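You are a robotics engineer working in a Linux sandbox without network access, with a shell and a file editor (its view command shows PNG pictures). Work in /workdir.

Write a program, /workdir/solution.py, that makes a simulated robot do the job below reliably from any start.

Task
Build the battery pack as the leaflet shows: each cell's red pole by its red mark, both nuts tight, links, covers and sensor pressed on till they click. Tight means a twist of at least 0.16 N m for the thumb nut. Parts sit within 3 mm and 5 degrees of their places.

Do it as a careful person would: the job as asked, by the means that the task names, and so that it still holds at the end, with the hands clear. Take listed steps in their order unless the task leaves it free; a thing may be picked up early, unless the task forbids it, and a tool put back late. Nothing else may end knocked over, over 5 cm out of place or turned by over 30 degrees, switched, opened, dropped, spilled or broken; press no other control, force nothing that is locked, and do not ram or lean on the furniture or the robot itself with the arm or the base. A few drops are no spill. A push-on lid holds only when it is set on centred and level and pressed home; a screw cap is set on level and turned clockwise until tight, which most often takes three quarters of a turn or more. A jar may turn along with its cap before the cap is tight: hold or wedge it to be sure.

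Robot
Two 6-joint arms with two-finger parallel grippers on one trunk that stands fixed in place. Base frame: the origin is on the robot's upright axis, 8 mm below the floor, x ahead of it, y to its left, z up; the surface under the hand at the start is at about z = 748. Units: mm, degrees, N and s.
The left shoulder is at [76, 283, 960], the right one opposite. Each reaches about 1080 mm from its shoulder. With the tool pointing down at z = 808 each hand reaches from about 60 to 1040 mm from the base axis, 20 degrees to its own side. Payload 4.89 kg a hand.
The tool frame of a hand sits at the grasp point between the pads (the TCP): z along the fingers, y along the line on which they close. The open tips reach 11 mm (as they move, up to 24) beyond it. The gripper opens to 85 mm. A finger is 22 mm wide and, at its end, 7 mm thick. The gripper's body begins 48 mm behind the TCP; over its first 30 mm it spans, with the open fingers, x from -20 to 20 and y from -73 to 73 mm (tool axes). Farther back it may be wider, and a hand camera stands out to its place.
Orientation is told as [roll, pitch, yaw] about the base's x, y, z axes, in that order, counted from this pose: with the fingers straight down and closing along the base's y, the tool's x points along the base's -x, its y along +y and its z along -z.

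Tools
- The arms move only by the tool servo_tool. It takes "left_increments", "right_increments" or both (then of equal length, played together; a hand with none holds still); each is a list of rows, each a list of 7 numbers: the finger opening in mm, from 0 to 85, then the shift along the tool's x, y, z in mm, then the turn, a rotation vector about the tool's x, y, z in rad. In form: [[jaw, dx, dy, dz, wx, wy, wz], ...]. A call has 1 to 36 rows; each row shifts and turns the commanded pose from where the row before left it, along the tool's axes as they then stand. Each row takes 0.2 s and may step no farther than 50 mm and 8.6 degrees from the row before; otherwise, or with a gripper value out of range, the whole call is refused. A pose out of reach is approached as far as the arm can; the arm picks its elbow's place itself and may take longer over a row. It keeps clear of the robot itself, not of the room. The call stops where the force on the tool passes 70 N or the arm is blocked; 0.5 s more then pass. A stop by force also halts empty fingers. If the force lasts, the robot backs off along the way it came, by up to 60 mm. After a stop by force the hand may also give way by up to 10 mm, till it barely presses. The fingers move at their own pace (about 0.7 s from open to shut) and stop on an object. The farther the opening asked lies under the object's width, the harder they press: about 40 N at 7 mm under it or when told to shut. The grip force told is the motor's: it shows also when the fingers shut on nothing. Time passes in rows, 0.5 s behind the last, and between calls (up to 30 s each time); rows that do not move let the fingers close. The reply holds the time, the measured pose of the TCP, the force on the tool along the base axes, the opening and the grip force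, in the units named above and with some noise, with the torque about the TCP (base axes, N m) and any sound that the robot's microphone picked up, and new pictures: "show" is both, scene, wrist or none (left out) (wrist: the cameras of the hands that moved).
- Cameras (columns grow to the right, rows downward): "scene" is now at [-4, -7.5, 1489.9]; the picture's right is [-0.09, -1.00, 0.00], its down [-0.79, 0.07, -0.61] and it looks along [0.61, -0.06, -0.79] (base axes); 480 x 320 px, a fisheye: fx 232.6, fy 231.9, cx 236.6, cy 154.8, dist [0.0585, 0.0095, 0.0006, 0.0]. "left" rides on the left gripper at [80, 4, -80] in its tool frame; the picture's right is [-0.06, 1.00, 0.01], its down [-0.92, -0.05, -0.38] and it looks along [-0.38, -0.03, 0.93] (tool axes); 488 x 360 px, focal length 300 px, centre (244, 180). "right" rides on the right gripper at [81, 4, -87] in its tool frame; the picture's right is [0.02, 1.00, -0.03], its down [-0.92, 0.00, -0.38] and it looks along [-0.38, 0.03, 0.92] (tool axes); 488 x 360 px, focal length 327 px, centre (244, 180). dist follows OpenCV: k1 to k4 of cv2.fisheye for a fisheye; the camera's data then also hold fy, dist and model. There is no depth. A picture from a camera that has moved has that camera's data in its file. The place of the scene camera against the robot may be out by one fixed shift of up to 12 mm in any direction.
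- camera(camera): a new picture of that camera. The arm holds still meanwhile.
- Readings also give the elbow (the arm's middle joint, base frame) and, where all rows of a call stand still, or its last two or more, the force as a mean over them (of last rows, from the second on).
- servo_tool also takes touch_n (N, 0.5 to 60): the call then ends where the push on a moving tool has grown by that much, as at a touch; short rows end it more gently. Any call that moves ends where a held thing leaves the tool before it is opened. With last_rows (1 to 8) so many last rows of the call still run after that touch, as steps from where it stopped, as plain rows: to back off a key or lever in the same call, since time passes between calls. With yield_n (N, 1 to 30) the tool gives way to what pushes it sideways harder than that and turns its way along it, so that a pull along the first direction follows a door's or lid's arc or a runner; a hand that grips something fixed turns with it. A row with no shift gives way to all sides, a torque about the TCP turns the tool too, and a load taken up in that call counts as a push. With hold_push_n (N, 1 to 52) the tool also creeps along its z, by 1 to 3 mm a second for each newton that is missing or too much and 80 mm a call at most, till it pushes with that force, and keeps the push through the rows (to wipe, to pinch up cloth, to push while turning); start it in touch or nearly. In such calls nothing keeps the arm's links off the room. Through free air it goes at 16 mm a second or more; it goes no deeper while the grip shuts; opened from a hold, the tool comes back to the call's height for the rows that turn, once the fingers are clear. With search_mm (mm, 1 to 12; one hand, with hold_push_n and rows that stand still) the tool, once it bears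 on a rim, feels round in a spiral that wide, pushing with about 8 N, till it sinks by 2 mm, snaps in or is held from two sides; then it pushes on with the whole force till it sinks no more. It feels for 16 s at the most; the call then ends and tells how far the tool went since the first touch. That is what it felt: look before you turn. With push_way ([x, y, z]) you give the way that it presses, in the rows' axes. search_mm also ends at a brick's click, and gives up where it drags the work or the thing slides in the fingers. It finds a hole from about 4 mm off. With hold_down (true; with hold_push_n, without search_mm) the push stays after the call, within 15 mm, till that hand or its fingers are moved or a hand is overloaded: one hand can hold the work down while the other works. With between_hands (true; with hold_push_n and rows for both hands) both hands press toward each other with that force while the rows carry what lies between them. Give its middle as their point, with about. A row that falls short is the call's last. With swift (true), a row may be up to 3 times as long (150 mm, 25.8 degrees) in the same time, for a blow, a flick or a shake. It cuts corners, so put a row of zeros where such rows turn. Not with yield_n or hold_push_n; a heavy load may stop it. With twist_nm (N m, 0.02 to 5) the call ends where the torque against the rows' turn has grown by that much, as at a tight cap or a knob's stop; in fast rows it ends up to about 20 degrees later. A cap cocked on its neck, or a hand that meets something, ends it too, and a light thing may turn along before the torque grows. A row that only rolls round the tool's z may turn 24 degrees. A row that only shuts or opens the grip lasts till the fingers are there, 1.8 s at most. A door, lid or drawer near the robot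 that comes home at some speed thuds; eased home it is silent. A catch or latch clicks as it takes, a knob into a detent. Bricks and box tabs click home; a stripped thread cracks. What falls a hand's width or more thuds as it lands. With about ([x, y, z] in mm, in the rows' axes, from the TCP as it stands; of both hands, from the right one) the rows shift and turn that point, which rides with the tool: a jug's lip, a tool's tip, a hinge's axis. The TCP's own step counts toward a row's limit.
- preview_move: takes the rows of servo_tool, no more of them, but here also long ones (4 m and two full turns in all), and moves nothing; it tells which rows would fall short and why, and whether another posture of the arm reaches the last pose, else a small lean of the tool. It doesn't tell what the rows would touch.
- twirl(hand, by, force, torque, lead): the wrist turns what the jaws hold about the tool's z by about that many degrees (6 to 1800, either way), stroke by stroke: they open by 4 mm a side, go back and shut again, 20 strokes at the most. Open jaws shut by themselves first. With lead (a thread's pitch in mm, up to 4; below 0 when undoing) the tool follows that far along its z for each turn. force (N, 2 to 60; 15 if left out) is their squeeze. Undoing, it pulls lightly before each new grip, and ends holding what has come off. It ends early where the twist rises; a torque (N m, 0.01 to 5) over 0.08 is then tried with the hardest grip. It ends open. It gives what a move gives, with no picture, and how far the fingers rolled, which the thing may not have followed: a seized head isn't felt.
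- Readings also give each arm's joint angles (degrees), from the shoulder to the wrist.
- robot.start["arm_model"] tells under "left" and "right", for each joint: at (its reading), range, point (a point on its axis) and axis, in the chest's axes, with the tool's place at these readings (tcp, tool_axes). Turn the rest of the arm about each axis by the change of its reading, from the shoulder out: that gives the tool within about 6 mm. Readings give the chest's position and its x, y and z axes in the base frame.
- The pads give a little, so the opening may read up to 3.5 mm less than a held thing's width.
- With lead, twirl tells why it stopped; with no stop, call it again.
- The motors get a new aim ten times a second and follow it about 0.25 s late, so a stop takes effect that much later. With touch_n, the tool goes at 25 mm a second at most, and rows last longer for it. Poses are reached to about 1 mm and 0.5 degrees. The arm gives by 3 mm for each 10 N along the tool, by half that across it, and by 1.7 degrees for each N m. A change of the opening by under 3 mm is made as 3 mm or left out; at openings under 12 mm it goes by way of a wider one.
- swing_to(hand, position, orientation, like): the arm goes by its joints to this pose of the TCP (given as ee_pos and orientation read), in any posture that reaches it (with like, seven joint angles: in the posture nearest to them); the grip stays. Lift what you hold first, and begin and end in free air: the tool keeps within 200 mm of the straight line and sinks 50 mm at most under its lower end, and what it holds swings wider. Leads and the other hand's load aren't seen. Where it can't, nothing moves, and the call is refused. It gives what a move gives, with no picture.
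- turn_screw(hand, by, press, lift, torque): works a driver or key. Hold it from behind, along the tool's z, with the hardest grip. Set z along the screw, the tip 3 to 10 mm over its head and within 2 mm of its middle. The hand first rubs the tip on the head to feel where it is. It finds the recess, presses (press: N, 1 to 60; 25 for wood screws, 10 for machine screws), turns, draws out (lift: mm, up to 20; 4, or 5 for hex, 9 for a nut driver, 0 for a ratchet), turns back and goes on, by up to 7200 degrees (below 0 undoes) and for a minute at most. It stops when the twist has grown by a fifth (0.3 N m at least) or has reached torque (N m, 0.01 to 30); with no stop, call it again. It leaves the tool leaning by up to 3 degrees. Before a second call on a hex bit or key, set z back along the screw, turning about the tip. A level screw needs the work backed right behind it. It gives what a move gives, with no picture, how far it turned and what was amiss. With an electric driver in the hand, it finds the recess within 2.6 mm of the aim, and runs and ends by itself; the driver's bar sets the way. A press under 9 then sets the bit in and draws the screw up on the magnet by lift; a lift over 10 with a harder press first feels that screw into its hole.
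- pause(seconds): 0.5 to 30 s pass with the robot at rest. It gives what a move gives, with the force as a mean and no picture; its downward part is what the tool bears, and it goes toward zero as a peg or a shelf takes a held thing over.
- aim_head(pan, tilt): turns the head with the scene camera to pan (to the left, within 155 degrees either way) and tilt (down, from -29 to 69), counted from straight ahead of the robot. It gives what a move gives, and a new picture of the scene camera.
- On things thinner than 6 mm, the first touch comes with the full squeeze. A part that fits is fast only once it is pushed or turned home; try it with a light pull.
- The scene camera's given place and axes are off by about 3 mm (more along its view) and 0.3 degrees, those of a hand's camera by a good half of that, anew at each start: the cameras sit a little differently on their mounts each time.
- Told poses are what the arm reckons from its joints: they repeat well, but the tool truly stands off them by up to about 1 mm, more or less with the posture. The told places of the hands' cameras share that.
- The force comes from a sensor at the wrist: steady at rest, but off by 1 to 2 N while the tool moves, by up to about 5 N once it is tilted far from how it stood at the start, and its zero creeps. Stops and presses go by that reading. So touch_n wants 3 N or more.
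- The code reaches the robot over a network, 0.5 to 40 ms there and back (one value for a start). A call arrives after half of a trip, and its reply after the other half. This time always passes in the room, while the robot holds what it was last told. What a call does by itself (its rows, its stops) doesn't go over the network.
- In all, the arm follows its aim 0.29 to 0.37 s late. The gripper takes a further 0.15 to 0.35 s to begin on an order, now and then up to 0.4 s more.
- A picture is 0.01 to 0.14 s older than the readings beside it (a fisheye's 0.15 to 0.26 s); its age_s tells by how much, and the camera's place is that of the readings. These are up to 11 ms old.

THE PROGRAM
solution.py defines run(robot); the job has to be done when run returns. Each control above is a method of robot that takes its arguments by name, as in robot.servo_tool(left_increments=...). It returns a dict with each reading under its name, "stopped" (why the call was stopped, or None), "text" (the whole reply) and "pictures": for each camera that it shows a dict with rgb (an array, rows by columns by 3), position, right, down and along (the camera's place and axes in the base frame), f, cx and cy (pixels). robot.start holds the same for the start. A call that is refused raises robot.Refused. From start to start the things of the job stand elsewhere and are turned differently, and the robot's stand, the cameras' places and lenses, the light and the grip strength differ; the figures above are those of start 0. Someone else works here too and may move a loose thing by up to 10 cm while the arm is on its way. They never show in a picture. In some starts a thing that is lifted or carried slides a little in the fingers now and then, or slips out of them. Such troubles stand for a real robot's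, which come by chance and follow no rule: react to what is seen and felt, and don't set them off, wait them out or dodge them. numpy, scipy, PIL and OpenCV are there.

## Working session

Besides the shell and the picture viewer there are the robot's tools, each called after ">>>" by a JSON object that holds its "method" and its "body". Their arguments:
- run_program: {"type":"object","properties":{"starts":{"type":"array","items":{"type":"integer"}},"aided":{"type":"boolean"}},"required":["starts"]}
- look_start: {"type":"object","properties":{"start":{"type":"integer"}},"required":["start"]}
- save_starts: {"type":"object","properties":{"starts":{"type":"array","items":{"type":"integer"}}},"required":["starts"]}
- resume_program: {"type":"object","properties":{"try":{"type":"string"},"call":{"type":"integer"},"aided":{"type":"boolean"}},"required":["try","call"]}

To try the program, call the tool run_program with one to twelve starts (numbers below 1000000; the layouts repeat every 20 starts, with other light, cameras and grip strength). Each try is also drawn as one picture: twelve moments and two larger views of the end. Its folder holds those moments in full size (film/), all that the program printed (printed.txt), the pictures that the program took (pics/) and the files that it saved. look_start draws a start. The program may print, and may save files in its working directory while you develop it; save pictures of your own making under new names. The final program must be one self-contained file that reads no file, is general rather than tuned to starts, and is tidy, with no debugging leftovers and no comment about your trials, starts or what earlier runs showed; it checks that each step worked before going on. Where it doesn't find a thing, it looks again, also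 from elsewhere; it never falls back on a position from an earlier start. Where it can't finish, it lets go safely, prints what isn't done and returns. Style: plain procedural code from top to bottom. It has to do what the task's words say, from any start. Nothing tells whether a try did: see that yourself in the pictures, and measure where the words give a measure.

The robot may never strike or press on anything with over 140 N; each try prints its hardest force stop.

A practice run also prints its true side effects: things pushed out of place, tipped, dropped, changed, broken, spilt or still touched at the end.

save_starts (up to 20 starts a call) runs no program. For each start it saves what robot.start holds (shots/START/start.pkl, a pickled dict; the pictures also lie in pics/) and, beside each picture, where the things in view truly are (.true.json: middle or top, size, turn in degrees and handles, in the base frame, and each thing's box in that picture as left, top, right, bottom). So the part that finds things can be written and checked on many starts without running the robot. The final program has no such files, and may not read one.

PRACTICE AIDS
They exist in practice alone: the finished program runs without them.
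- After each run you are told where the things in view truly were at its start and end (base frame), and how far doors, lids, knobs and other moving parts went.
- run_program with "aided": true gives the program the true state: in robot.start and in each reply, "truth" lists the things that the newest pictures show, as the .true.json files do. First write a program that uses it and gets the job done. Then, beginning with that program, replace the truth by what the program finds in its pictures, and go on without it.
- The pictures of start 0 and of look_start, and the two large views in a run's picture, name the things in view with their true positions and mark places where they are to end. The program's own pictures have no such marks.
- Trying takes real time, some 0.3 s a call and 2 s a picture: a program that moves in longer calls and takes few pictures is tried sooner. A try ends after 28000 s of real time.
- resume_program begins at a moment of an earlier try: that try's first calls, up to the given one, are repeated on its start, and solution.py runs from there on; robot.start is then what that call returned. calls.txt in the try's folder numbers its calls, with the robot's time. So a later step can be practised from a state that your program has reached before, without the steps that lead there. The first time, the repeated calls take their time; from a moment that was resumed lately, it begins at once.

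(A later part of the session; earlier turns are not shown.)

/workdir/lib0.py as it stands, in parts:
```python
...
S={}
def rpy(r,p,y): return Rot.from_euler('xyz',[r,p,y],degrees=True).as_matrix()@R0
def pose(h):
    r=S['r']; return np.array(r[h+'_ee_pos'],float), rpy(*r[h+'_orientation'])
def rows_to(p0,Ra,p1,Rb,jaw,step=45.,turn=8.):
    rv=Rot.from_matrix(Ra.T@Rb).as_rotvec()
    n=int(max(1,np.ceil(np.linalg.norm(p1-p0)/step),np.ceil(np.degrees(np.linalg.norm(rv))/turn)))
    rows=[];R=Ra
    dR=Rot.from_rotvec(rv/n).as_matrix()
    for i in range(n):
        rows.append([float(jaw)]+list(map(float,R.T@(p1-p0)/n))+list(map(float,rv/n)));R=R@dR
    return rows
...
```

```bash
cd /workdir
cat >> lib0.py <<'E'
V=[]
def go(robot,h,p,R=None,jaw=None,step=45.,**kw):
    p0,Ra=pose(h)
    if R is None:R=Ra
    if jaw is None: jaw=S.get(h+'jaw',85)
    S[h+'jaw']=jaw
    rows=rows_to(p0,Ra,np.array(p,float),R,jaw,step)+[[jaw,0,0,0,0,0,0]]*3
    for i in range(0,len(rows),36):
        S['r']=robot.servo_tool(**{h+'_increments':rows[i:i+36]},**(kw if i+36>=len(rows) else {}))
        if S['r']['stopped']: print('stopped',S['r']['stopped']);break
    return S['r']
def keep(h,tag):
    r=S['r'];v=dict(r['pictures'][h]);v['p'],v['R']=pose(h);v['tag']=tag;v['hand']=h;v['w']=r[h+'_grip_width'];v['q']=r[h+'_joint angles']
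    o='left' if h=='right' else 'right';v['other']=pose(o)
    V.append(v)
def mount(robot,h):
    d=robot.start;p=d['pictures'][h];R=rpy(*d[h+'_orientation'])
    return R.T@(p['position']-d[h+'_ee_pos']),R.T@np.array([p['right'],p['down'],p['along']]).T
def tool(yaw,tilt=0): return Rot.from_euler('z',yaw,degrees=True).as_matrix()@rpy(0,tilt,0)
def look(robot,h,T,dist,yaw,tilt,tag,up=0.1):
    c,M=mount(robot,h);R=tool(yaw,tilt)
    a=M@np.array([0,-up,1]);a/=np.linalg.norm(a)
    p=np.array(T)-R@(c+a*dist)
    go(robot,h,p,R,show='wrist');keep(h,tag)
E
cat lib0.py > solution.py; cat >> solution.py <<'E'
def run(robot):
    S['r']=robot.start
    h='right'
    go(robot,'left',[560,400,1060])
    C=[689,-25,810]
    go(robot,h,[660,-25,1000])
    for yaw,tilt,d in [(0,0,200),(0,22,190),(-45,0,220),(-90,0,230),(-135,0,220),(-60,20,220),(0,-20,190),(45,0,220),(90,0,230),(135,0,220),(180,0,200),(180,22,190),(90,10,230)]:
        look(robot,h,C,d,yaw,tilt,'case')
    look(robot,h,[689,-25,790],160,4,25,'case')
    go(robot,h,[600,-150,950],tool(0))
    C=[581,-174,754]
    for yaw,tilt,d in [(0,0,200),(-15,22,170),(-90,0,230),(-140,0,220),(-30,-15,230),(90,0,230),(170,0,220),(90,20,230)]:
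        look(robot,h,C,d,yaw,tilt,'frame')
    go(robot,h,[450,-120,900],tool(0))
    for w in (85,70,55,45,35,25,15,6,0):
        go(robot,h,[450,-120,790],tool(0),jaw=w)
        go(robot,h,[450,-120,786],tool(0),jaw=w,show='wrist');keep(h,'finger')
        z=748+ (14 if w==85 else 22 if w==70 else 28)
        go(robot,h,[450,-120,z+2],tool(0),jaw=w)
        r=S['r']=robot.servo_tool(right_increments=[[w,0,0,.5,0,0,0]]*30,touch_n=4)
        print(w,r['right_grip_width'],r['right_ee_pos'],r['right_ft_force'],r['stopped'])
    go(robot,h,[450,-120,900],tool(0),jaw=85)
    go(robot,h,[500,-80,1050],tool(0))
    for yaw in (0,90,180):
        go(robot,h,[500,-80,1050],tool(yaw))
        look(robot,'left',[490,-80,1130],330,-90,-55,'hand',up=0.1)
    go(robot,h,[500,-80,1050],tool(90),jaw=20)
    look(robot,'left',[490,-80,1090],260,-90,-55,'hand',up=0.1)
    go(robot,h,[500,-80,1050],tool(0),jaw=20)
    look(robot,'left',[490,-80,1090],260,-90,-55,'hand',up=0.1)
    go(robot,h,[500,-250,1080],tool(0),jaw=85)
    h='left'
    go(robot,h,[473,120,1000],tool(0))
    C=[473,89,810]
    for yaw,tilt,d in [(0,0,160),(0,22,140),(60,-15,170),(130,0,160),(30,-25,170),(-60,-15,170),(-120,0,160),(-170,0,160)]:
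        look(robot,h,C,d,yaw,tilt,'cell')
    pickle.dump(V,open('views.pkl','wb'))
E
```

```text
(no output)
```

>>> {"method": "run_program", "body": {"starts": [0], "aided": true}}

```text
start 0: the program ran to its end; ended at 209 s after 84 calls; force stops 0; side effects: none; picture: runs/007_start0/film.png
truly, at the start (base frame, mm): prismatic cell middle [713.0, 130.0, 793.0], turned -71.0 degrees; prismatic cell middle [473.0, 89.0, 793.0], turned -116.0 degrees; prismatic cell middle [702.0, 271.0, 793.0], turned 66.0 degrees; prismatic cell middle [607.0, 364.0, 793.0], turned 93.0 degrees; heat barrier middle [773.0, 305.0, 783.0], turned -86.0 degrees; heat barrier middle [776.0, 261.0, 783.0], turned -86.0 degrees; heat barrier middle [779.0, 217.0, 783.0], turned -86.0 degrees; top frame middle [581.0, -174.0, 751.0], turned -105.0 degrees; thumb nut middle [679.0, -181.0, 755.0], turned -115.0 degrees; thumb nut middle [782.0, -239.0, 755.0], turned 26.0 degrees; cell link middle [771.0, -99.0, 755.0], turned -91.0 degrees; cell link middle [834.0, -200.0, 755.0], turned 140.0 degrees; cell link middle [911.0, -336.0, 755.0], turned 111.0 degrees; pole cover middle [807.0, -370.0, 756.0], turned 135.0 degrees; temperature sensor middle [868.0, -28.0, 754.0], turned -58.0 degrees; paper towel roll middle [638.0, -437.0, 863.0], turned -131.0 degrees
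truly, at the end (base frame, mm): prismatic cell middle [713.0, 130.0, 793.0], turned -71.0 degrees; prismatic cell middle [473.0, 89.0, 793.0], turned -116.0 degrees; prismatic cell middle [607.0, 364.0, 793.0], turned 93.0 degrees; top frame middle [581.0, -174.0, 751.0], turned -105.0 degrees; thumb nut middle [679.0, -181.0, 755.0], turned -115.0 degrees; thumb nut middle [782.0, -239.0, 755.0], turned 26.0 degrees; cell link middle [771.0, -99.0, 755.0], turned -91.0 degrees; cell link middle [834.0, -200.0, 755.0], turned 140.0 degrees; cell link middle [911.0, -336.0, 755.0], turned 111.0 degrees; pole cover middle [807.0, -370.0, 756.0], turned 135.0 degrees; pole cover middle [848.0, -436.0, 756.0], turned 73.0 degrees; pack case middle [689.0, -25.0, 793.0], turned -86.0 degrees; paper towel roll middle [638.0, -437.0, 863.0], turned -131.0 degrees
85 85.2 [449.8, -120.5, 758.5] [0.4, 0.3, 0.7] stopped in row 16 (right hand): the force on the tool changed by as much as was asked; the commanded pose now lies on the row's line, as far along as the tool got
70 70.4 [449.8, -120.6, 763.8] [0.5, 0.5, 1.4] stopped in row 21 (right hand): the force on the tool changed by as much as was asked; the commanded pose now lies on the row's line, as far along as the tool got
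55 55.2 [450.1, -120.4, 767.4] [-0.1, 0.4, 0.6] stopped in row 25 (right hand): the force on the tool changed by as much as was asked; the commanded pose now lies on the row's line, as far along as the tool got
45 45.2 [450.4, -120.6, 769.4] [0.7, 0.1, 1.2] stopped in row 20 (right hand): the force on the tool changed by as much as was asked; the commanded pose now lies on the row's line, as far along as the tool got
35 35.2 [449.4, -119.8, 770.7] [0.2, -0.1, 0.8] stopped in row 20 (right hand): the force on the tool changed by as much as was asked; the commanded pose now lies on the row's line, as far along as the tool got
25 25.6 [450.5, -119.6, 771.5] [0.0, -0.2, 1.0] stopped in row 15 (right hand): the force on the tool changed by as much as was asked; the commanded pose now lies on the row's line, as far along as the tool got
15 15.6 [450.2, -120.5, 771.8] [-0.1, 0.6, 0.8] stopped in row 14 (right hand): the force on the tool changed by as much as was asked; the commanded pose now lies on the row's line, as far along as the tool got
6 6.8 [449.9, -120.1, 771.8] [0.6, 0.4, 0.6] stopped in row 17 (right hand): the force on the tool changed by as much as was asked; the commanded pose now lies on the row's line, as far along as the tool got
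0 0.0 [449.7, -120.3, 771.5] [0.3, 0.6, 0.7] stopped in row 16 (right hand): the force on the tool changed by as much as was asked; the commanded pose now lies on the row's line, as far along as the tool got
```

```bash
cd /workdir; ls runs
```

```text
002_start1
003_start0
004_start0
005_start0
007_start0
```

```bash
cd /workdir
cat > vs.py <<'E'
import sys,cv2,numpy as np,pickle
# usage: vs.py pkl cols scale idx...
V=pickle.load(open(sys.argv[1],'rb'));cols=int(sys.argv[2]);sc=float(sys.argv[3])
idx=[]
for a in sys.argv[4:]:
    idx+= [int(a)] if a.isdigit() else [i for i,v in enumerate(V) if v['tag']==a]
ims=[]
for i in idx:
    im=cv2.resize(V[i]['rgb'][:,:,::-1],None,fx=sc,fy=sc,interpolation=cv2.INTER_CUBIC if sc>1 else cv2.INTER_AREA)
    cv2.putText(im,f"{i} {V[i]['tag']}",(5,18),0,.55,(0,255,255),2); ims.append(im)
while len(ims)%cols: ims.append(np.zeros_like(ims[0]))
cv2.imwrite('v/a.jpg',np.vstack([np.hstack(ims[i:i+cols]) for i in range(0,len(ims),cols)]),[cv2.IMWRITE_JPEG_QUALITY,92])
E
python3 vs.py runs/007_start0/views.pkl 3 1 1 3 6 8 11 13 hand 36
```

```text
(no output)
```

View /workdir/v/a.jpg

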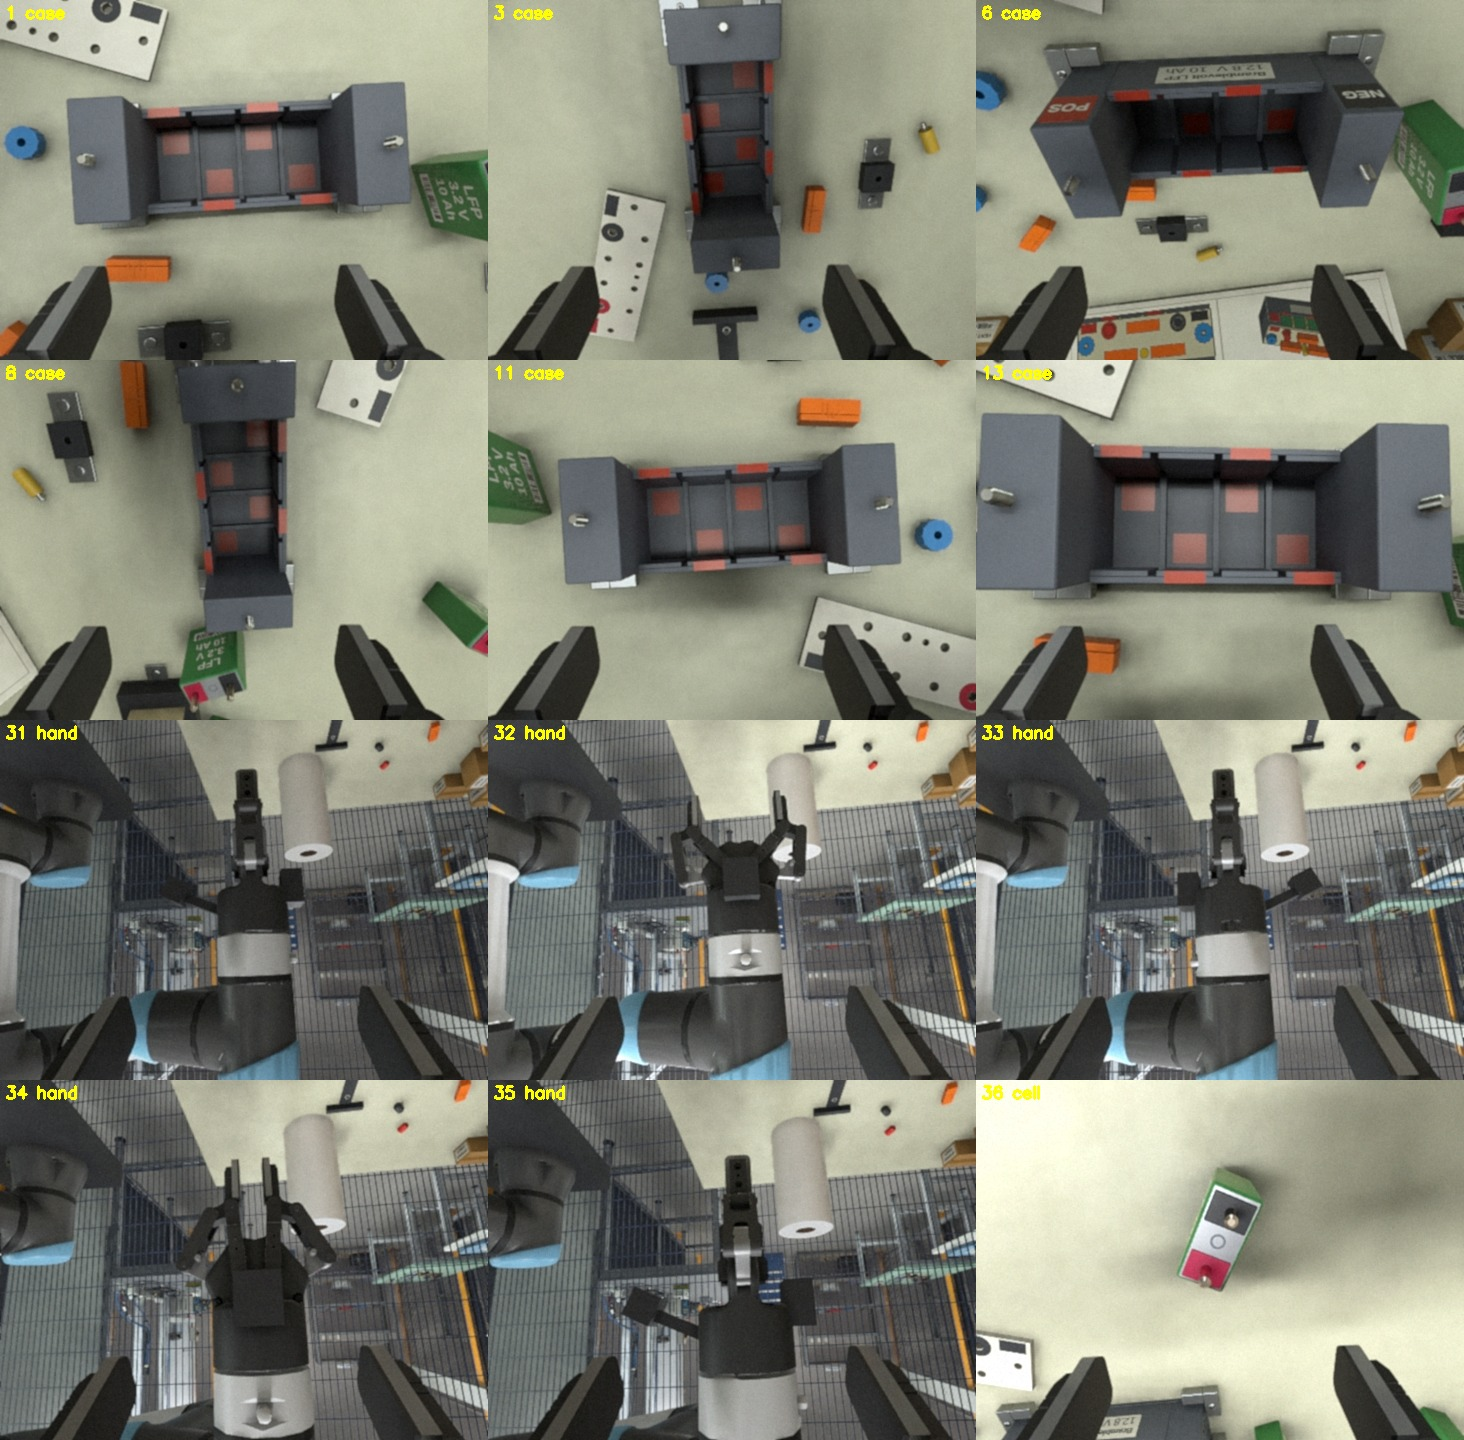

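```bash
cd /workdir && cat > geo.py <<'E'
import numpy as np,cv2,pickle
from scipy.spatial.transform import Rotation as Rot
def Rz(a): return Rot.from_euler('z',a,degrees=True).as_matrix()
def cam(v):
    if 'C' in v: return v['C'],v['M']
    return v['position'],np.array([v['right'],v['down'],v['along']])
def proj(v,P):
    C,M=cam(v);q=(np.asarray(P,float)-C)@M.T
    return q[...,:2]/q[...,2:]*v['f']+[v['cx']-0.5,v['cy']-0.5]
def rect(v,O,ex,ey,xr,yr,k=6,step=10,gain=1.):
    xs=np.arange(xr[0],xr[1],1/k);ys=np.arange(yr[1],yr[0],-1/k)
    P=np.array(O)+xs[None,:,None]*np.array(ex)+ys[:,None,None]*np.array(ey)
    uv=proj(v,P).astype(np.float32)
    im=cv2.remap(np.ascontiguousarray(v['rgb'][:,:,::-1]),uv[...,0],uv[...,1],cv2.INTER_CUBIC)
    im=np.clip(im*gain,0,255).astype(np.uint8)
    for x in range(int(np.ceil(xr[0]/step))*step,int(xr[1]),step):
        u=int(round((x-xr[0])*k));cv2.putText(im,str(x),(u-10,12),0,.38,(0,255,255),1)
        for y in range(int(np.ceil(yr[0]/step))*step,int(yr[1]),step):
            w=int(round((yr[1]-y)*k));cv2.drawMarker(im,(u,w),(0,255,0),0,5,1)
    for y in range(int(np.ceil(yr[0]/step))*step,int(yr[1]),step):
        cv2.putText(im,str(y),(0,int((yr[1]-y)*k)+4),0,.38,(0,255,255),1)
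    return im
def save(ims,cols=1,name='v/a.jpg'):
    H=max(i.shape[0] for i in ims);W=max(i.shape[1] for i in ims)
    ims=[np.pad(i,((0,H-i.shape[0]),(0,W-i.shape[1]),(0,0))) for i in ims]
    while len(ims)%cols: ims.append(np.zeros_like(ims[0]))
    cv2.imwrite(name,np.vstack([np.hstack(ims[i:i+cols]) for i in range(0,len(ims),cols)]),[cv2.IMWRITE_JPEG_QUALITY,92])
E
python3 - <<'E'
from geo import *
V=pickle.load(open('runs/007_start0/views.pkl','rb'))
R=Rz(-86)
a=rect(V[13],[689,-25,748+67],R[:,0],R[:,1],(-100,100),(-40,42),6)
b=rect(V[13],[689,-25,748+40],R[:,0],R[:,1],(-100,100),(-40,42),6,gain=1.4)
c=rect(V[6],np.array([689,-25,748])-33.5*R[:,1],R[:,0],R[:,2],(-100,100),(-5,77),6,gain=1.4)
R=Rz(-105)
d=rect(V[15],[581,-174,754],R[:,0],R[:,1],(-100,100),(-40,42),6)
save([a,b,c,d])
p,R=V[35]['other']
a=rect(V[35],p,R[:,0],-R[:,2],(-80,120),(-30,190),3,20,1.5)
p,R=V[34]['other']
b=rect(V[34],p,R[:,1],-R[:,2],(-90,90),(-30,190),3,20,1.5)
p,R=V[32]['other']
c=rect(V[32],p,R[:,1],-R[:,2],(-90,90),(-30,190),3,20,1.5)
save([np.hstack([a,b,c])],1,'v/b.jpg')
E
```

```text
(no output)
```

View /workdir/v/a.jpg

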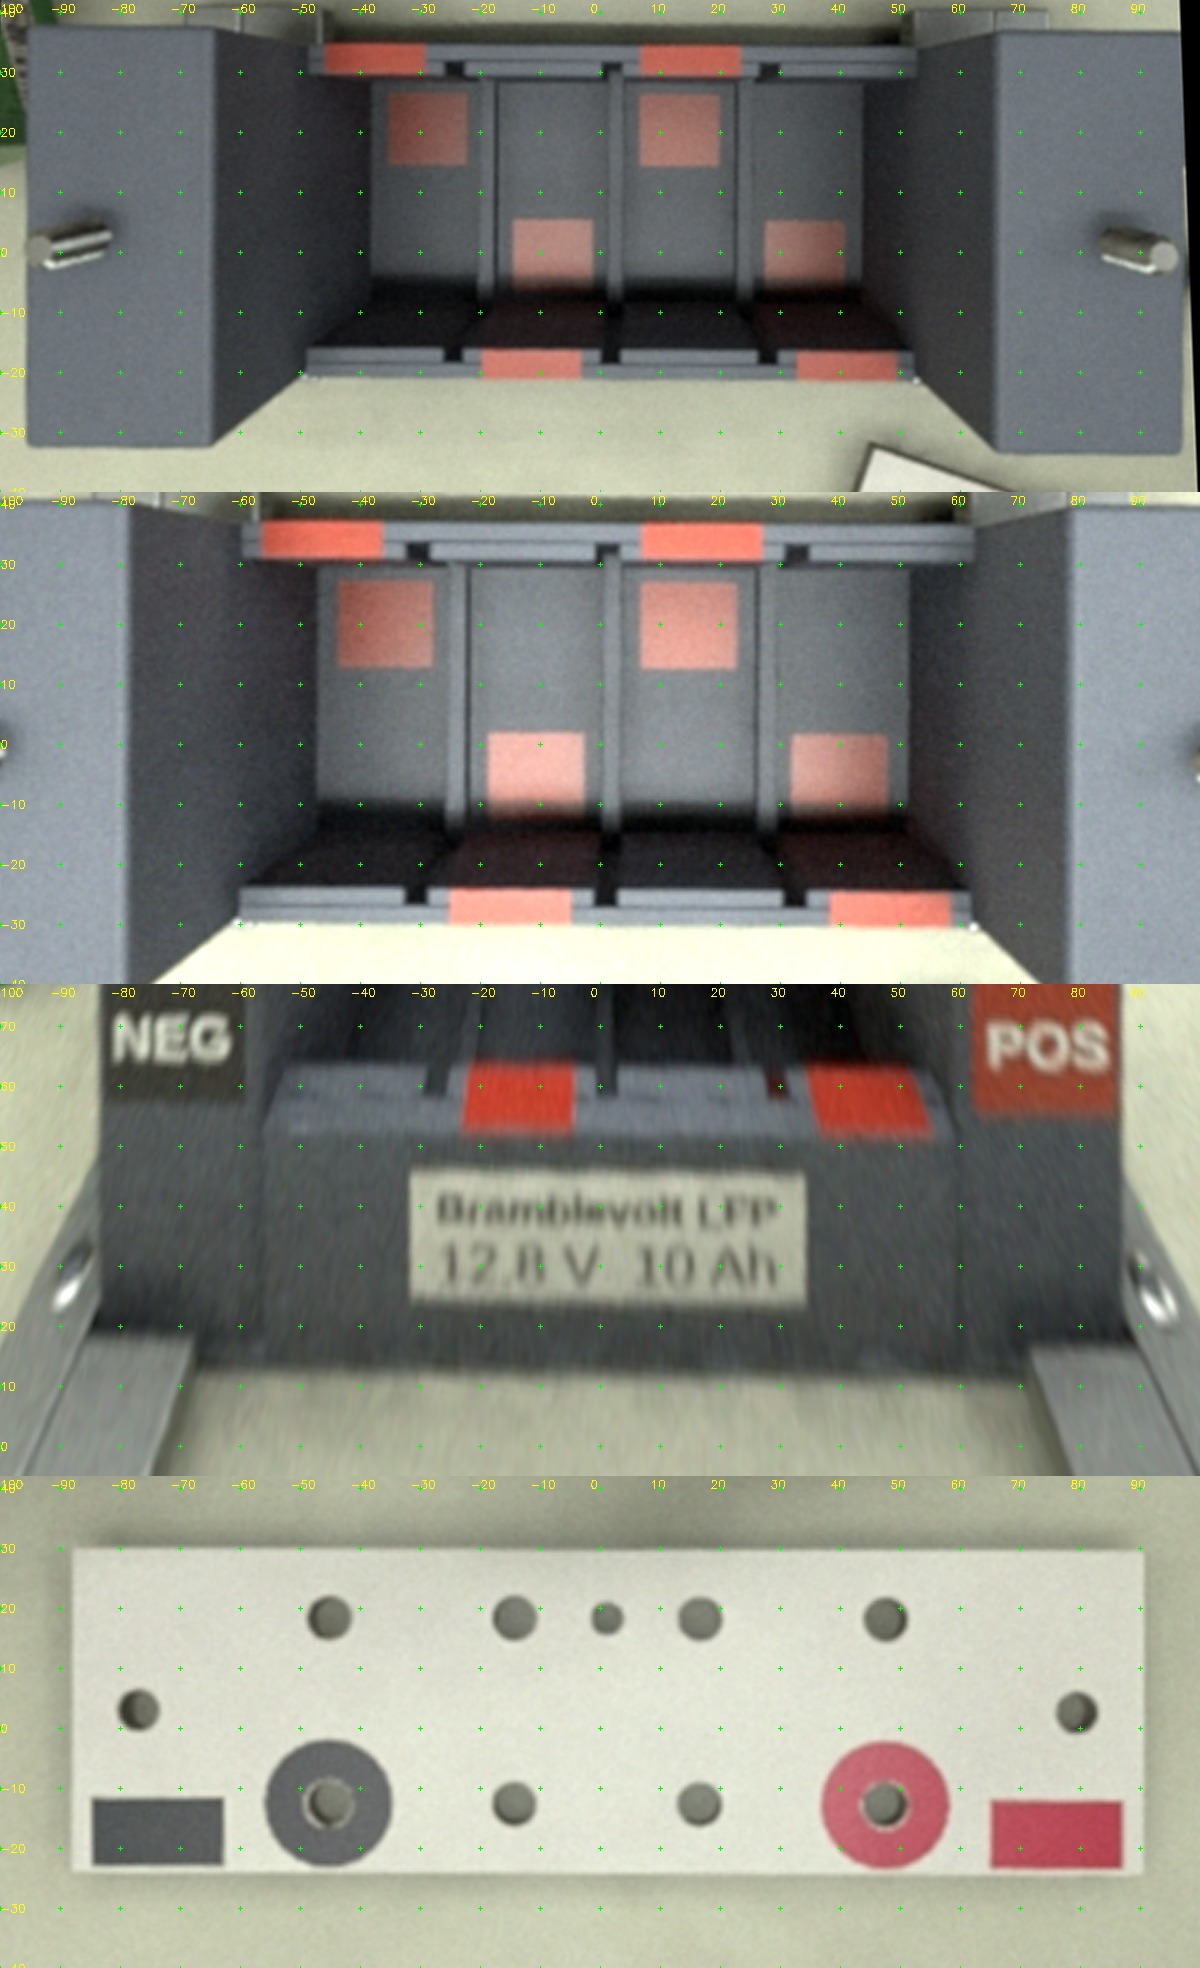

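View /workdir/v/b.jpg

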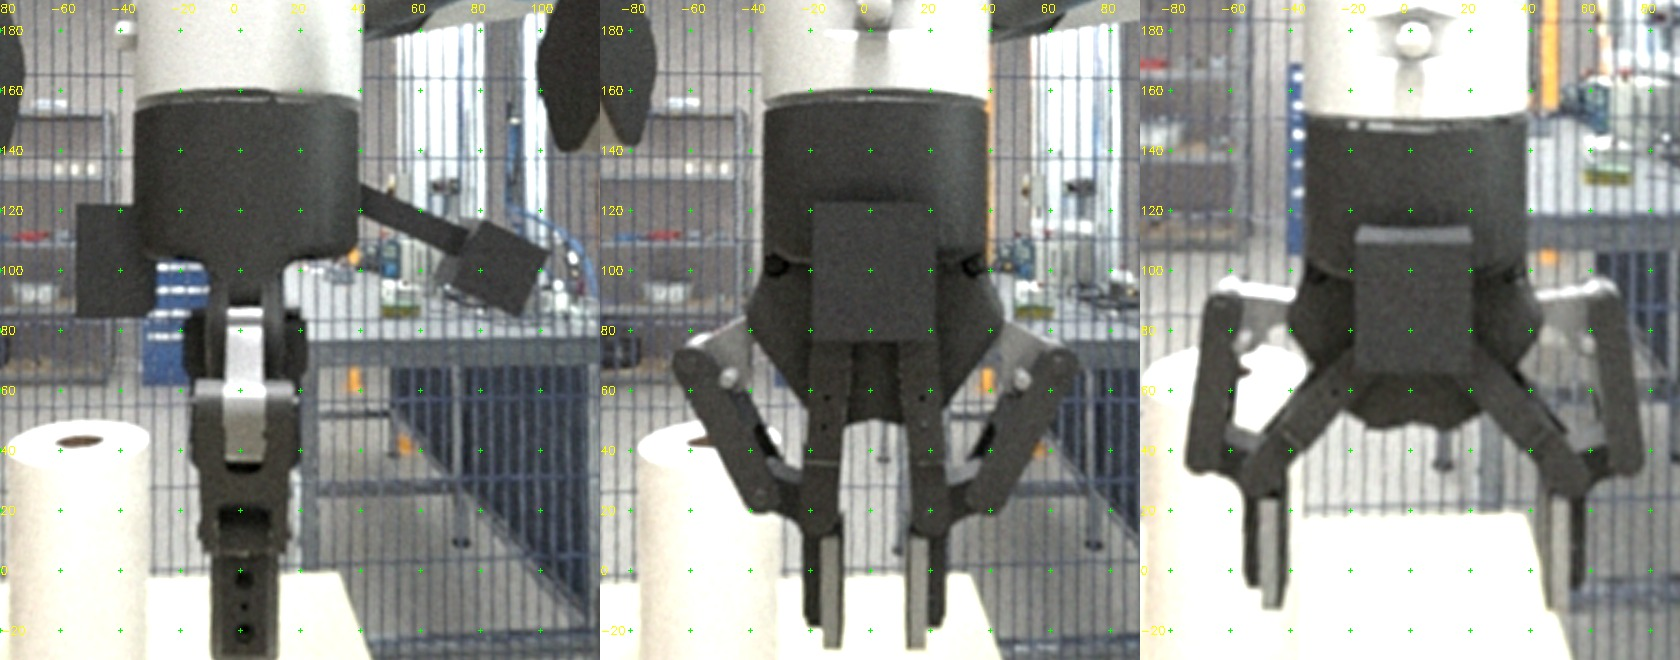

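```bash
cd /workdir
cat > meas.py <<'E'
from geo import *
from scipy.optimize import least_squares
from scipy import ndimage as ndi
DARK=-np.ones(3)/3**.5;LIGHT=-DARK;RED=np.array([1,-.6,-.4])/1.23;ANY=np.zeros(3)
def circle(c,r,ch,n=16):
    a=np.arange(n)*2*np.pi/n;N=np.c_[np.cos(a),np.sin(a),0*a]
    return np.c_[np.array(c)+r*N,np.c_[-N[:,1],N[:,0],0*a],N,np.tile(ch,(n,1))]
def line(a,b,N,ch,n=6,m=.12):
    a=np.array(a,float);b=np.array(b,float);t=np.linspace(m,1-m,n)[:,None]
    return np.c_[a+t*(b-a),np.tile((b-a)/np.linalg.norm(b-a),(n,1)),np.tile(N,(n,1)),np.tile(ch,(n,1))]
def rectm(x0,x1,y0,y1,z,ch,nx=6,ny=6,m=.15):
    return np.vstack([line([x0,y0,z],[x1,y0,z],[0,-1,0],ch,nx),line([x0,y1,z],[x1,y1,z],[0,1,0],ch,nx),line([x0,y0,z],[x0,y1,z],[-1,0,0],ch,ny,m),line([x1,y0,z],[x1,y1,z],[1,0,0],ch,ny,m)])
def setcal(v,c):
    M=np.array([v['right'],v['down'],v['along']])
    v['C']=v['position']+v['R']@c[:3];v['M']=Rot.from_rotvec(np.radians(c[3:6])).as_matrix()@M
    v['f']=v.setdefault('f0',v['f'])*(1+(c[6] if len(c)>6 else 0))
def hidden(C,P,boxes):
    out=np.zeros(len(P),bool);D=C-P;L=np.linalg.norm(D,axis=1);D=D/L[:,None];D[np.abs(D)<1e-9]=1e-9
    for lo,hi in boxes:
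        a=(np.array(lo)-P)/D;b=(np.array(hi)-P)/D
        t0=np.maximum(np.minimum(a,b).max(1),2.5);t1=np.maximum(a,b).min(1)
        out|=t1>t0
    return out
def search(v,P,T,N,ch,rng):
    u=proj(v,P);t=proj(v,P+.1*T)-u;t/=np.linalg.norm(t,axis=1)[:,None]
    n=np.c_[t[:,1],-t[:,0]];n*=np.sign(((proj(v,P+.1*N)-u)*n).sum(1))[:,None]
    d=np.arange(-rng-1,rng+1.01,.5);im=v['rgb'].astype(np.float32)
    pr=0
    for o in(-1,0,1):
        q=(u[:,None]+d[None,:,None]*n[:,None]+o*t[:,None]).astype(np.float32)
        pr=pr+cv2.remap(im,q[...,0],q[...,1],cv2.INTER_CUBIC)/3
    g=-ndi.gaussian_filter1d(pr,1.2,axis=1,order=1,mode='nearest')*2
    s=np.where((np.abs(ch).sum(1)>0)[:,None],(g*ch[:,None]).sum(2),np.linalg.norm(g,axis=2))
    k=np.argmax((s*np.exp(-.5*(d/rng)**2))[:,1:-1],1)+1;i=np.arange(len(k))
    k=np.clip(k+np.where(s[i,k+1]>s[i,k],1,np.where(s[i,k-1]>s[i,k],-1,0)),1,len(d)-2)
    a,b,c=s[i,k-1],s[i,k],s[i,k+1]
    off=d[k]+.25*(a-c)/np.minimum(a-2*b+c,-1e-6)
    ok=(b>5)&(b>=a)&(b>=c)&(u[:,0]>6)&(u[:,0]<481)&(u[:,1]>6)&(u[:,1]<353)
    w=v['w']/2
    ok&=~hidden(v['R'].T@(cam(v)[0]-v['p']),(P-v['p'])@v['R'],[([-15,w-4,-60],[15,w+30,14 if w>40 else 27]),([-15,-w-30,-60],[15,-w+4,14 if w>40 else 27])])
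    return u+off[:,None]*n,n,ok
def solve(items,par,free,rngs=(8,4,2.5,2)):
    """items: (views, fn(par)->(samples, origin, R, boxes)); par dict; 'cal' 7-vector"""
    keys=list(free);sz=[np.size(par[k]) for k in keys]
    def unpack(x):
        d=dict(par);i=0
        for k,n in zip(keys,sz): d[k]=x[i:i+n] if n>1 else x[i];i+=n
        return d
    x=np.concatenate([np.atleast_1d(par[k]).astype(float) for k in keys]);x0=x.copy()
    for rng in rngs:
        d=unpack(x);obs=[]
        for views,fn in items:
            S,O,R,boxes=fn(d);o=[]
            for v in views:
                setcal(v,d['cal']);q,n,ok=search(v,O+S[:,:3]@R.T,S[:,3:6]@R.T,S[:,6:9]@R.T,S[:,9:12],rng)
                ok&=~hidden(R.T@(v['C']-O),S[:,:3],boxes);o.append((q[ok],n[ok],ok))
            obs.append(o)
        def res(x,split=False):
            d=unpack(x);r=[]
            for (views,fn),o in zip(items,obs):
                S,O,R,_=fn(d);P=O+S[:,:3]@R.T
                for v,(q,n,ok) in zip(views,o):
                    setcal(v,d['cal']);r.append(((proj(v,P[ok])-q)*n).sum(1))
            if split:return r
            return np.concatenate(r+[(x-x0)*.01,[d['cal'][6]*d.get('fw',0)]])
        x=least_squares(res,x,loss='cauchy',f_scale=rng/5,x_scale='jac',max_nfev=15).x
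    print('rms',[(len(r),round(float(1.48*np.median(np.abs(r))),2)) for r in res(x,True)])
    d=unpack(x);print({k:np.round(d[k],3).tolist() for k in keys});return d
E
cat > m1.py <<'E'
from meas import *
V=pickle.load(open('runs/007_start0/views.pkl','rb'))
def frame(d):
    S=[];p=d['pitch'];y=d['row']
    for i in(-1.5,-.5,.5,1.5):
        S.append(circle([i*p,y,0],d['rh'],DARK))
        if abs(i)<1:S.append(circle([i*p,-y,0],d['rh'],DARK))
    S+=[circle([0,y,0],d['rs'],DARK),circle([d['stud'],0,0],d['rst'],DARK),circle([-d['stud'],0,0],d['rst'],DARK),circle([1.5*p,-y,0],d['rd'],DARK),circle([-1.5*p,-y,0],d['rd'],DARK)]
    a,b,c,e=d['lab'];S+=[rectm(a,b,c,e,0,DARK),rectm(-b,-a,c,e,0,DARK),rectm(-d['fl'],d['fl'],-d['fwid'],d['fwid'],0,LIGHT,20,8)]
    return np.vstack(S),d['fo'][:3],Rz(d['fo'][3]),[]
def case(d):
    p=d['cp'];L,W,H,xi,hw,wi,hf=[d[k] for k in('L','W','H','xi','hw','wi','hf')]
    S=[rectm(xi,L,-W,W,H,ANY,6,10),rectm(-L,-xi,-W,W,H,ANY,6,10)]
    for i,sg in zip((-1.5,-.5,.5,1.5),(1,-1,1,-1)):
        a,b=sorted([sg*wi,sg*d['wo']]);S.append(rectm(i*p-d['ml'],i*p+d['ml'],a,b,hw,RED,6,3,.3))
        a,b=sorted(sg*d['fy']);S.append(rectm(i*p-d['fx'],i*p+d['fx'],a,b,hf,RED,5,5))
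    B=[([xi-1,-W-1,0],[L,W+1,H]),([-L,-W-1,0],[-xi+1,W+1,H]),([-L,wi-1,0],[L,W,hw]),([-L,-W,0],[L,-wi+1,hw])]
    return np.vstack(S),np.r_[d['co'][:2],748],Rz(d['co'][2]),B
par=dict(cal=np.zeros(7),pitch=31.4,row=15.7,rh=3.7,rs=2.8,stud=79.4,rst=3.5,rd=10.7,lab=np.array([65,87.4,-26,-14.8]),fl=91,fwid=27.5,fo=np.array([581,-174,754,-105.]),
 cp=31.4,L=91,W=33.5,H=72,xi=61.5,hw=40,wi=27.3,wo=33.5,hf=4,ml=10,fx=10,fy=np.array([7,25.]),co=np.array([689,-25,-86.]))
F=[v for v in V if v['tag']=='frame'];C=[v for v in V if v['tag']=='case']
par['fw']=1e4
d=solve([(F,frame)],par,['cal','fo'])
fk=['cal','fo','pitch','row','rh','rs','stud','rst','rd','lab','fl','fwid']
d=solve([(F,frame)],d,fk,(2.5,2))
ck=['cal','co','cp','L','W','H','xi','hw','wi','wo','hf','ml','fx','fy']
d=solve([(C,case)],d,ck)
d=solve([(F,frame),(C,case)],d,fk+ck[1:],(2,))
pickle.dump(d,open('m1.pkl','wb'))
d['fw']=0
d=solve([(F,frame),(C,case)],d,fk+ck[1:],(2,))
E
time python3 m1.py
```

```text
rms [(280, 0.27), (280, 0.24), (279, 0.34), (280, 0.39), (280, 0.41), (278, 0.33), (280, 0.35), (280, 0.41)]
{'cal': [4.304, -0.862, -1.049, 0.114, -0.28, 0.239, -0.0], 'fo': [580.021, -174.89, 753.584, -104.874]}
rms [(280, 0.22), (280, 0.32), (279, 0.18), (280, 0.26), (280, 0.24), (278, 0.16), (280, 0.18), (280, 0.24)]
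{'cal': [4.137, -1.06, -0.869, 0.096, -0.346, 0.399, 0.0], 'fo': [580.058, -174.908, 753.679, -104.702], 'pitch': 31.393, 'row': 15.676, 'rh': 3.535, 'rs': 2.487, 'stud': 79.402, 'rst': 3.333, 'rd': 10.678, 'lab': [65.011, 87.136, -26.141, -14.93], 'fl': 90.699, 'fwid': 27.469}
rms [(200, 0.29), (203, 0.26), (206, 0.26), (201, 0.27), (199, 0.29), (202, 0.38), (175, 0.31), (206, 0.23), (190, 0.27), (193, 0.33), (184, 0.26), (206, 0.18), (190, 0.24), (196, 0.25)]
{'cal': [3.828, -0.154, -0.066, 0.026, -0.069, -0.192, -0.0], 'co': [689.21, -26.022, -86.533], 'cp': 31.323, 'L': 90.529, 'W': 33.198, 'H': 76.972, 'xi': 61.236, 'hw': 43.451, 'wi': 27.308, 'wo': 33.205, 'hf': 3.666, 'ml': 9.948, 'fx': 9.954, 'fy': [6.659, 24.542]}
rms [(280, 0.8), (280, 0.96), (279, 0.76), (280, 0.65), (280, 0.61), (278, 0.8), (280, 0.73), (280, 0.65), (200, 0.28), (203, 0.27), (206, 0.26), (200, 0.27), (199, 0.3), (202, 0.39), (175, 0.3), (206, 0.22), (190, 0.27), (193, 0.33), (184, 0.28), (206, 0.19), (190, 0.24), (196, 0.24)]
{'cal': [3.827, -0.154, -0.067, 0.026, -0.069, -0.191, -0.0], 'fo': [580.058, -174.907, 753.673, -104.712], 'pitch': 31.392, 'row': 15.675, 'rh': 3.535, 'rs': 2.487, 'stud': 79.4, 'rst': 3.332, 'rd': 10.678, 'lab': [65.009, 87.134, -26.418, -15.502], 'fl': 90.693, 'fwid': 27.468, 'co': [689.21, -26.022, -86.533], 'cp': 31.323, 'L': 90.529, 'W': 33.198, 'H': 76.972, 'xi': 61.236, 'hw': 43.451, 'wi': 27.308, 'wo': 33.205, 'hf': 3.666, 'ml': 9.948, 'fx': 9.954, 'fy': [6.659, 24.542]}
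rms [(280, 0.27), (280, 0.31), (279, 0.21), (280, 0.23), (280, 0.21), (278, 0.2), (280, 0.18), (280, 0.49), (200, 0.29), (203, 0.38), (206, 0.26), (201, 0.29), (199, 0.3), (202, 0.31), (175, 0.3), (206, 0.2), (190, 0.24), (193, 0.36), (184, 0.24), (206, 0.23), (191, 0.25), (196, 0.29)]
{'cal': [3.887, -0.322, -0.41, 0.044, -0.117, -0.101, -0.002], 'fo': [580.045, -174.891, 753.307, -105.237], 'pitch': 31.432, 'row': 15.698, 'rh': 3.532, 'rs': 2.49, 'stud': 79.504, 'rst': 3.279, 'rd': 10.672, 'lab': [65.093, 87.258, -26.172, -15.012], 'fl': 90.825, 'fwid': 27.511, 'co': [689.221, -26.031, -86.431], 'cp': 31.429, 'L': 90.797, 'W': 33.297, 'H': 77.198, 'xi': 61.418, 'hw': 43.558, 'wi': 27.396, 'wo': 33.299, 'hf': 3.681, 'ml': 9.981, 'fx': 9.99, 'fy': [6.689, 24.634]}
real	0m4.480s
user	0m7.955s
sys	0m0.106s
```

```bash
cd /workdir
python3 - <<'E'
from meas import *
V=pickle.load(open('runs/007_start0/views.pkl','rb'))
ims=[]
for v in V[36:]:
    u=proj(v,[473,89,810]).astype(int)
    ims.append(cv2.resize(v['rgb'][max(u[1]-85,0):u[1]+95,u[0]-70:u[0]+70,::-1],None,fx=2.8,fy=2.8,interpolation=cv2.INTER_CUBIC))
save(ims,4)
E
```

```text
(no output)
```

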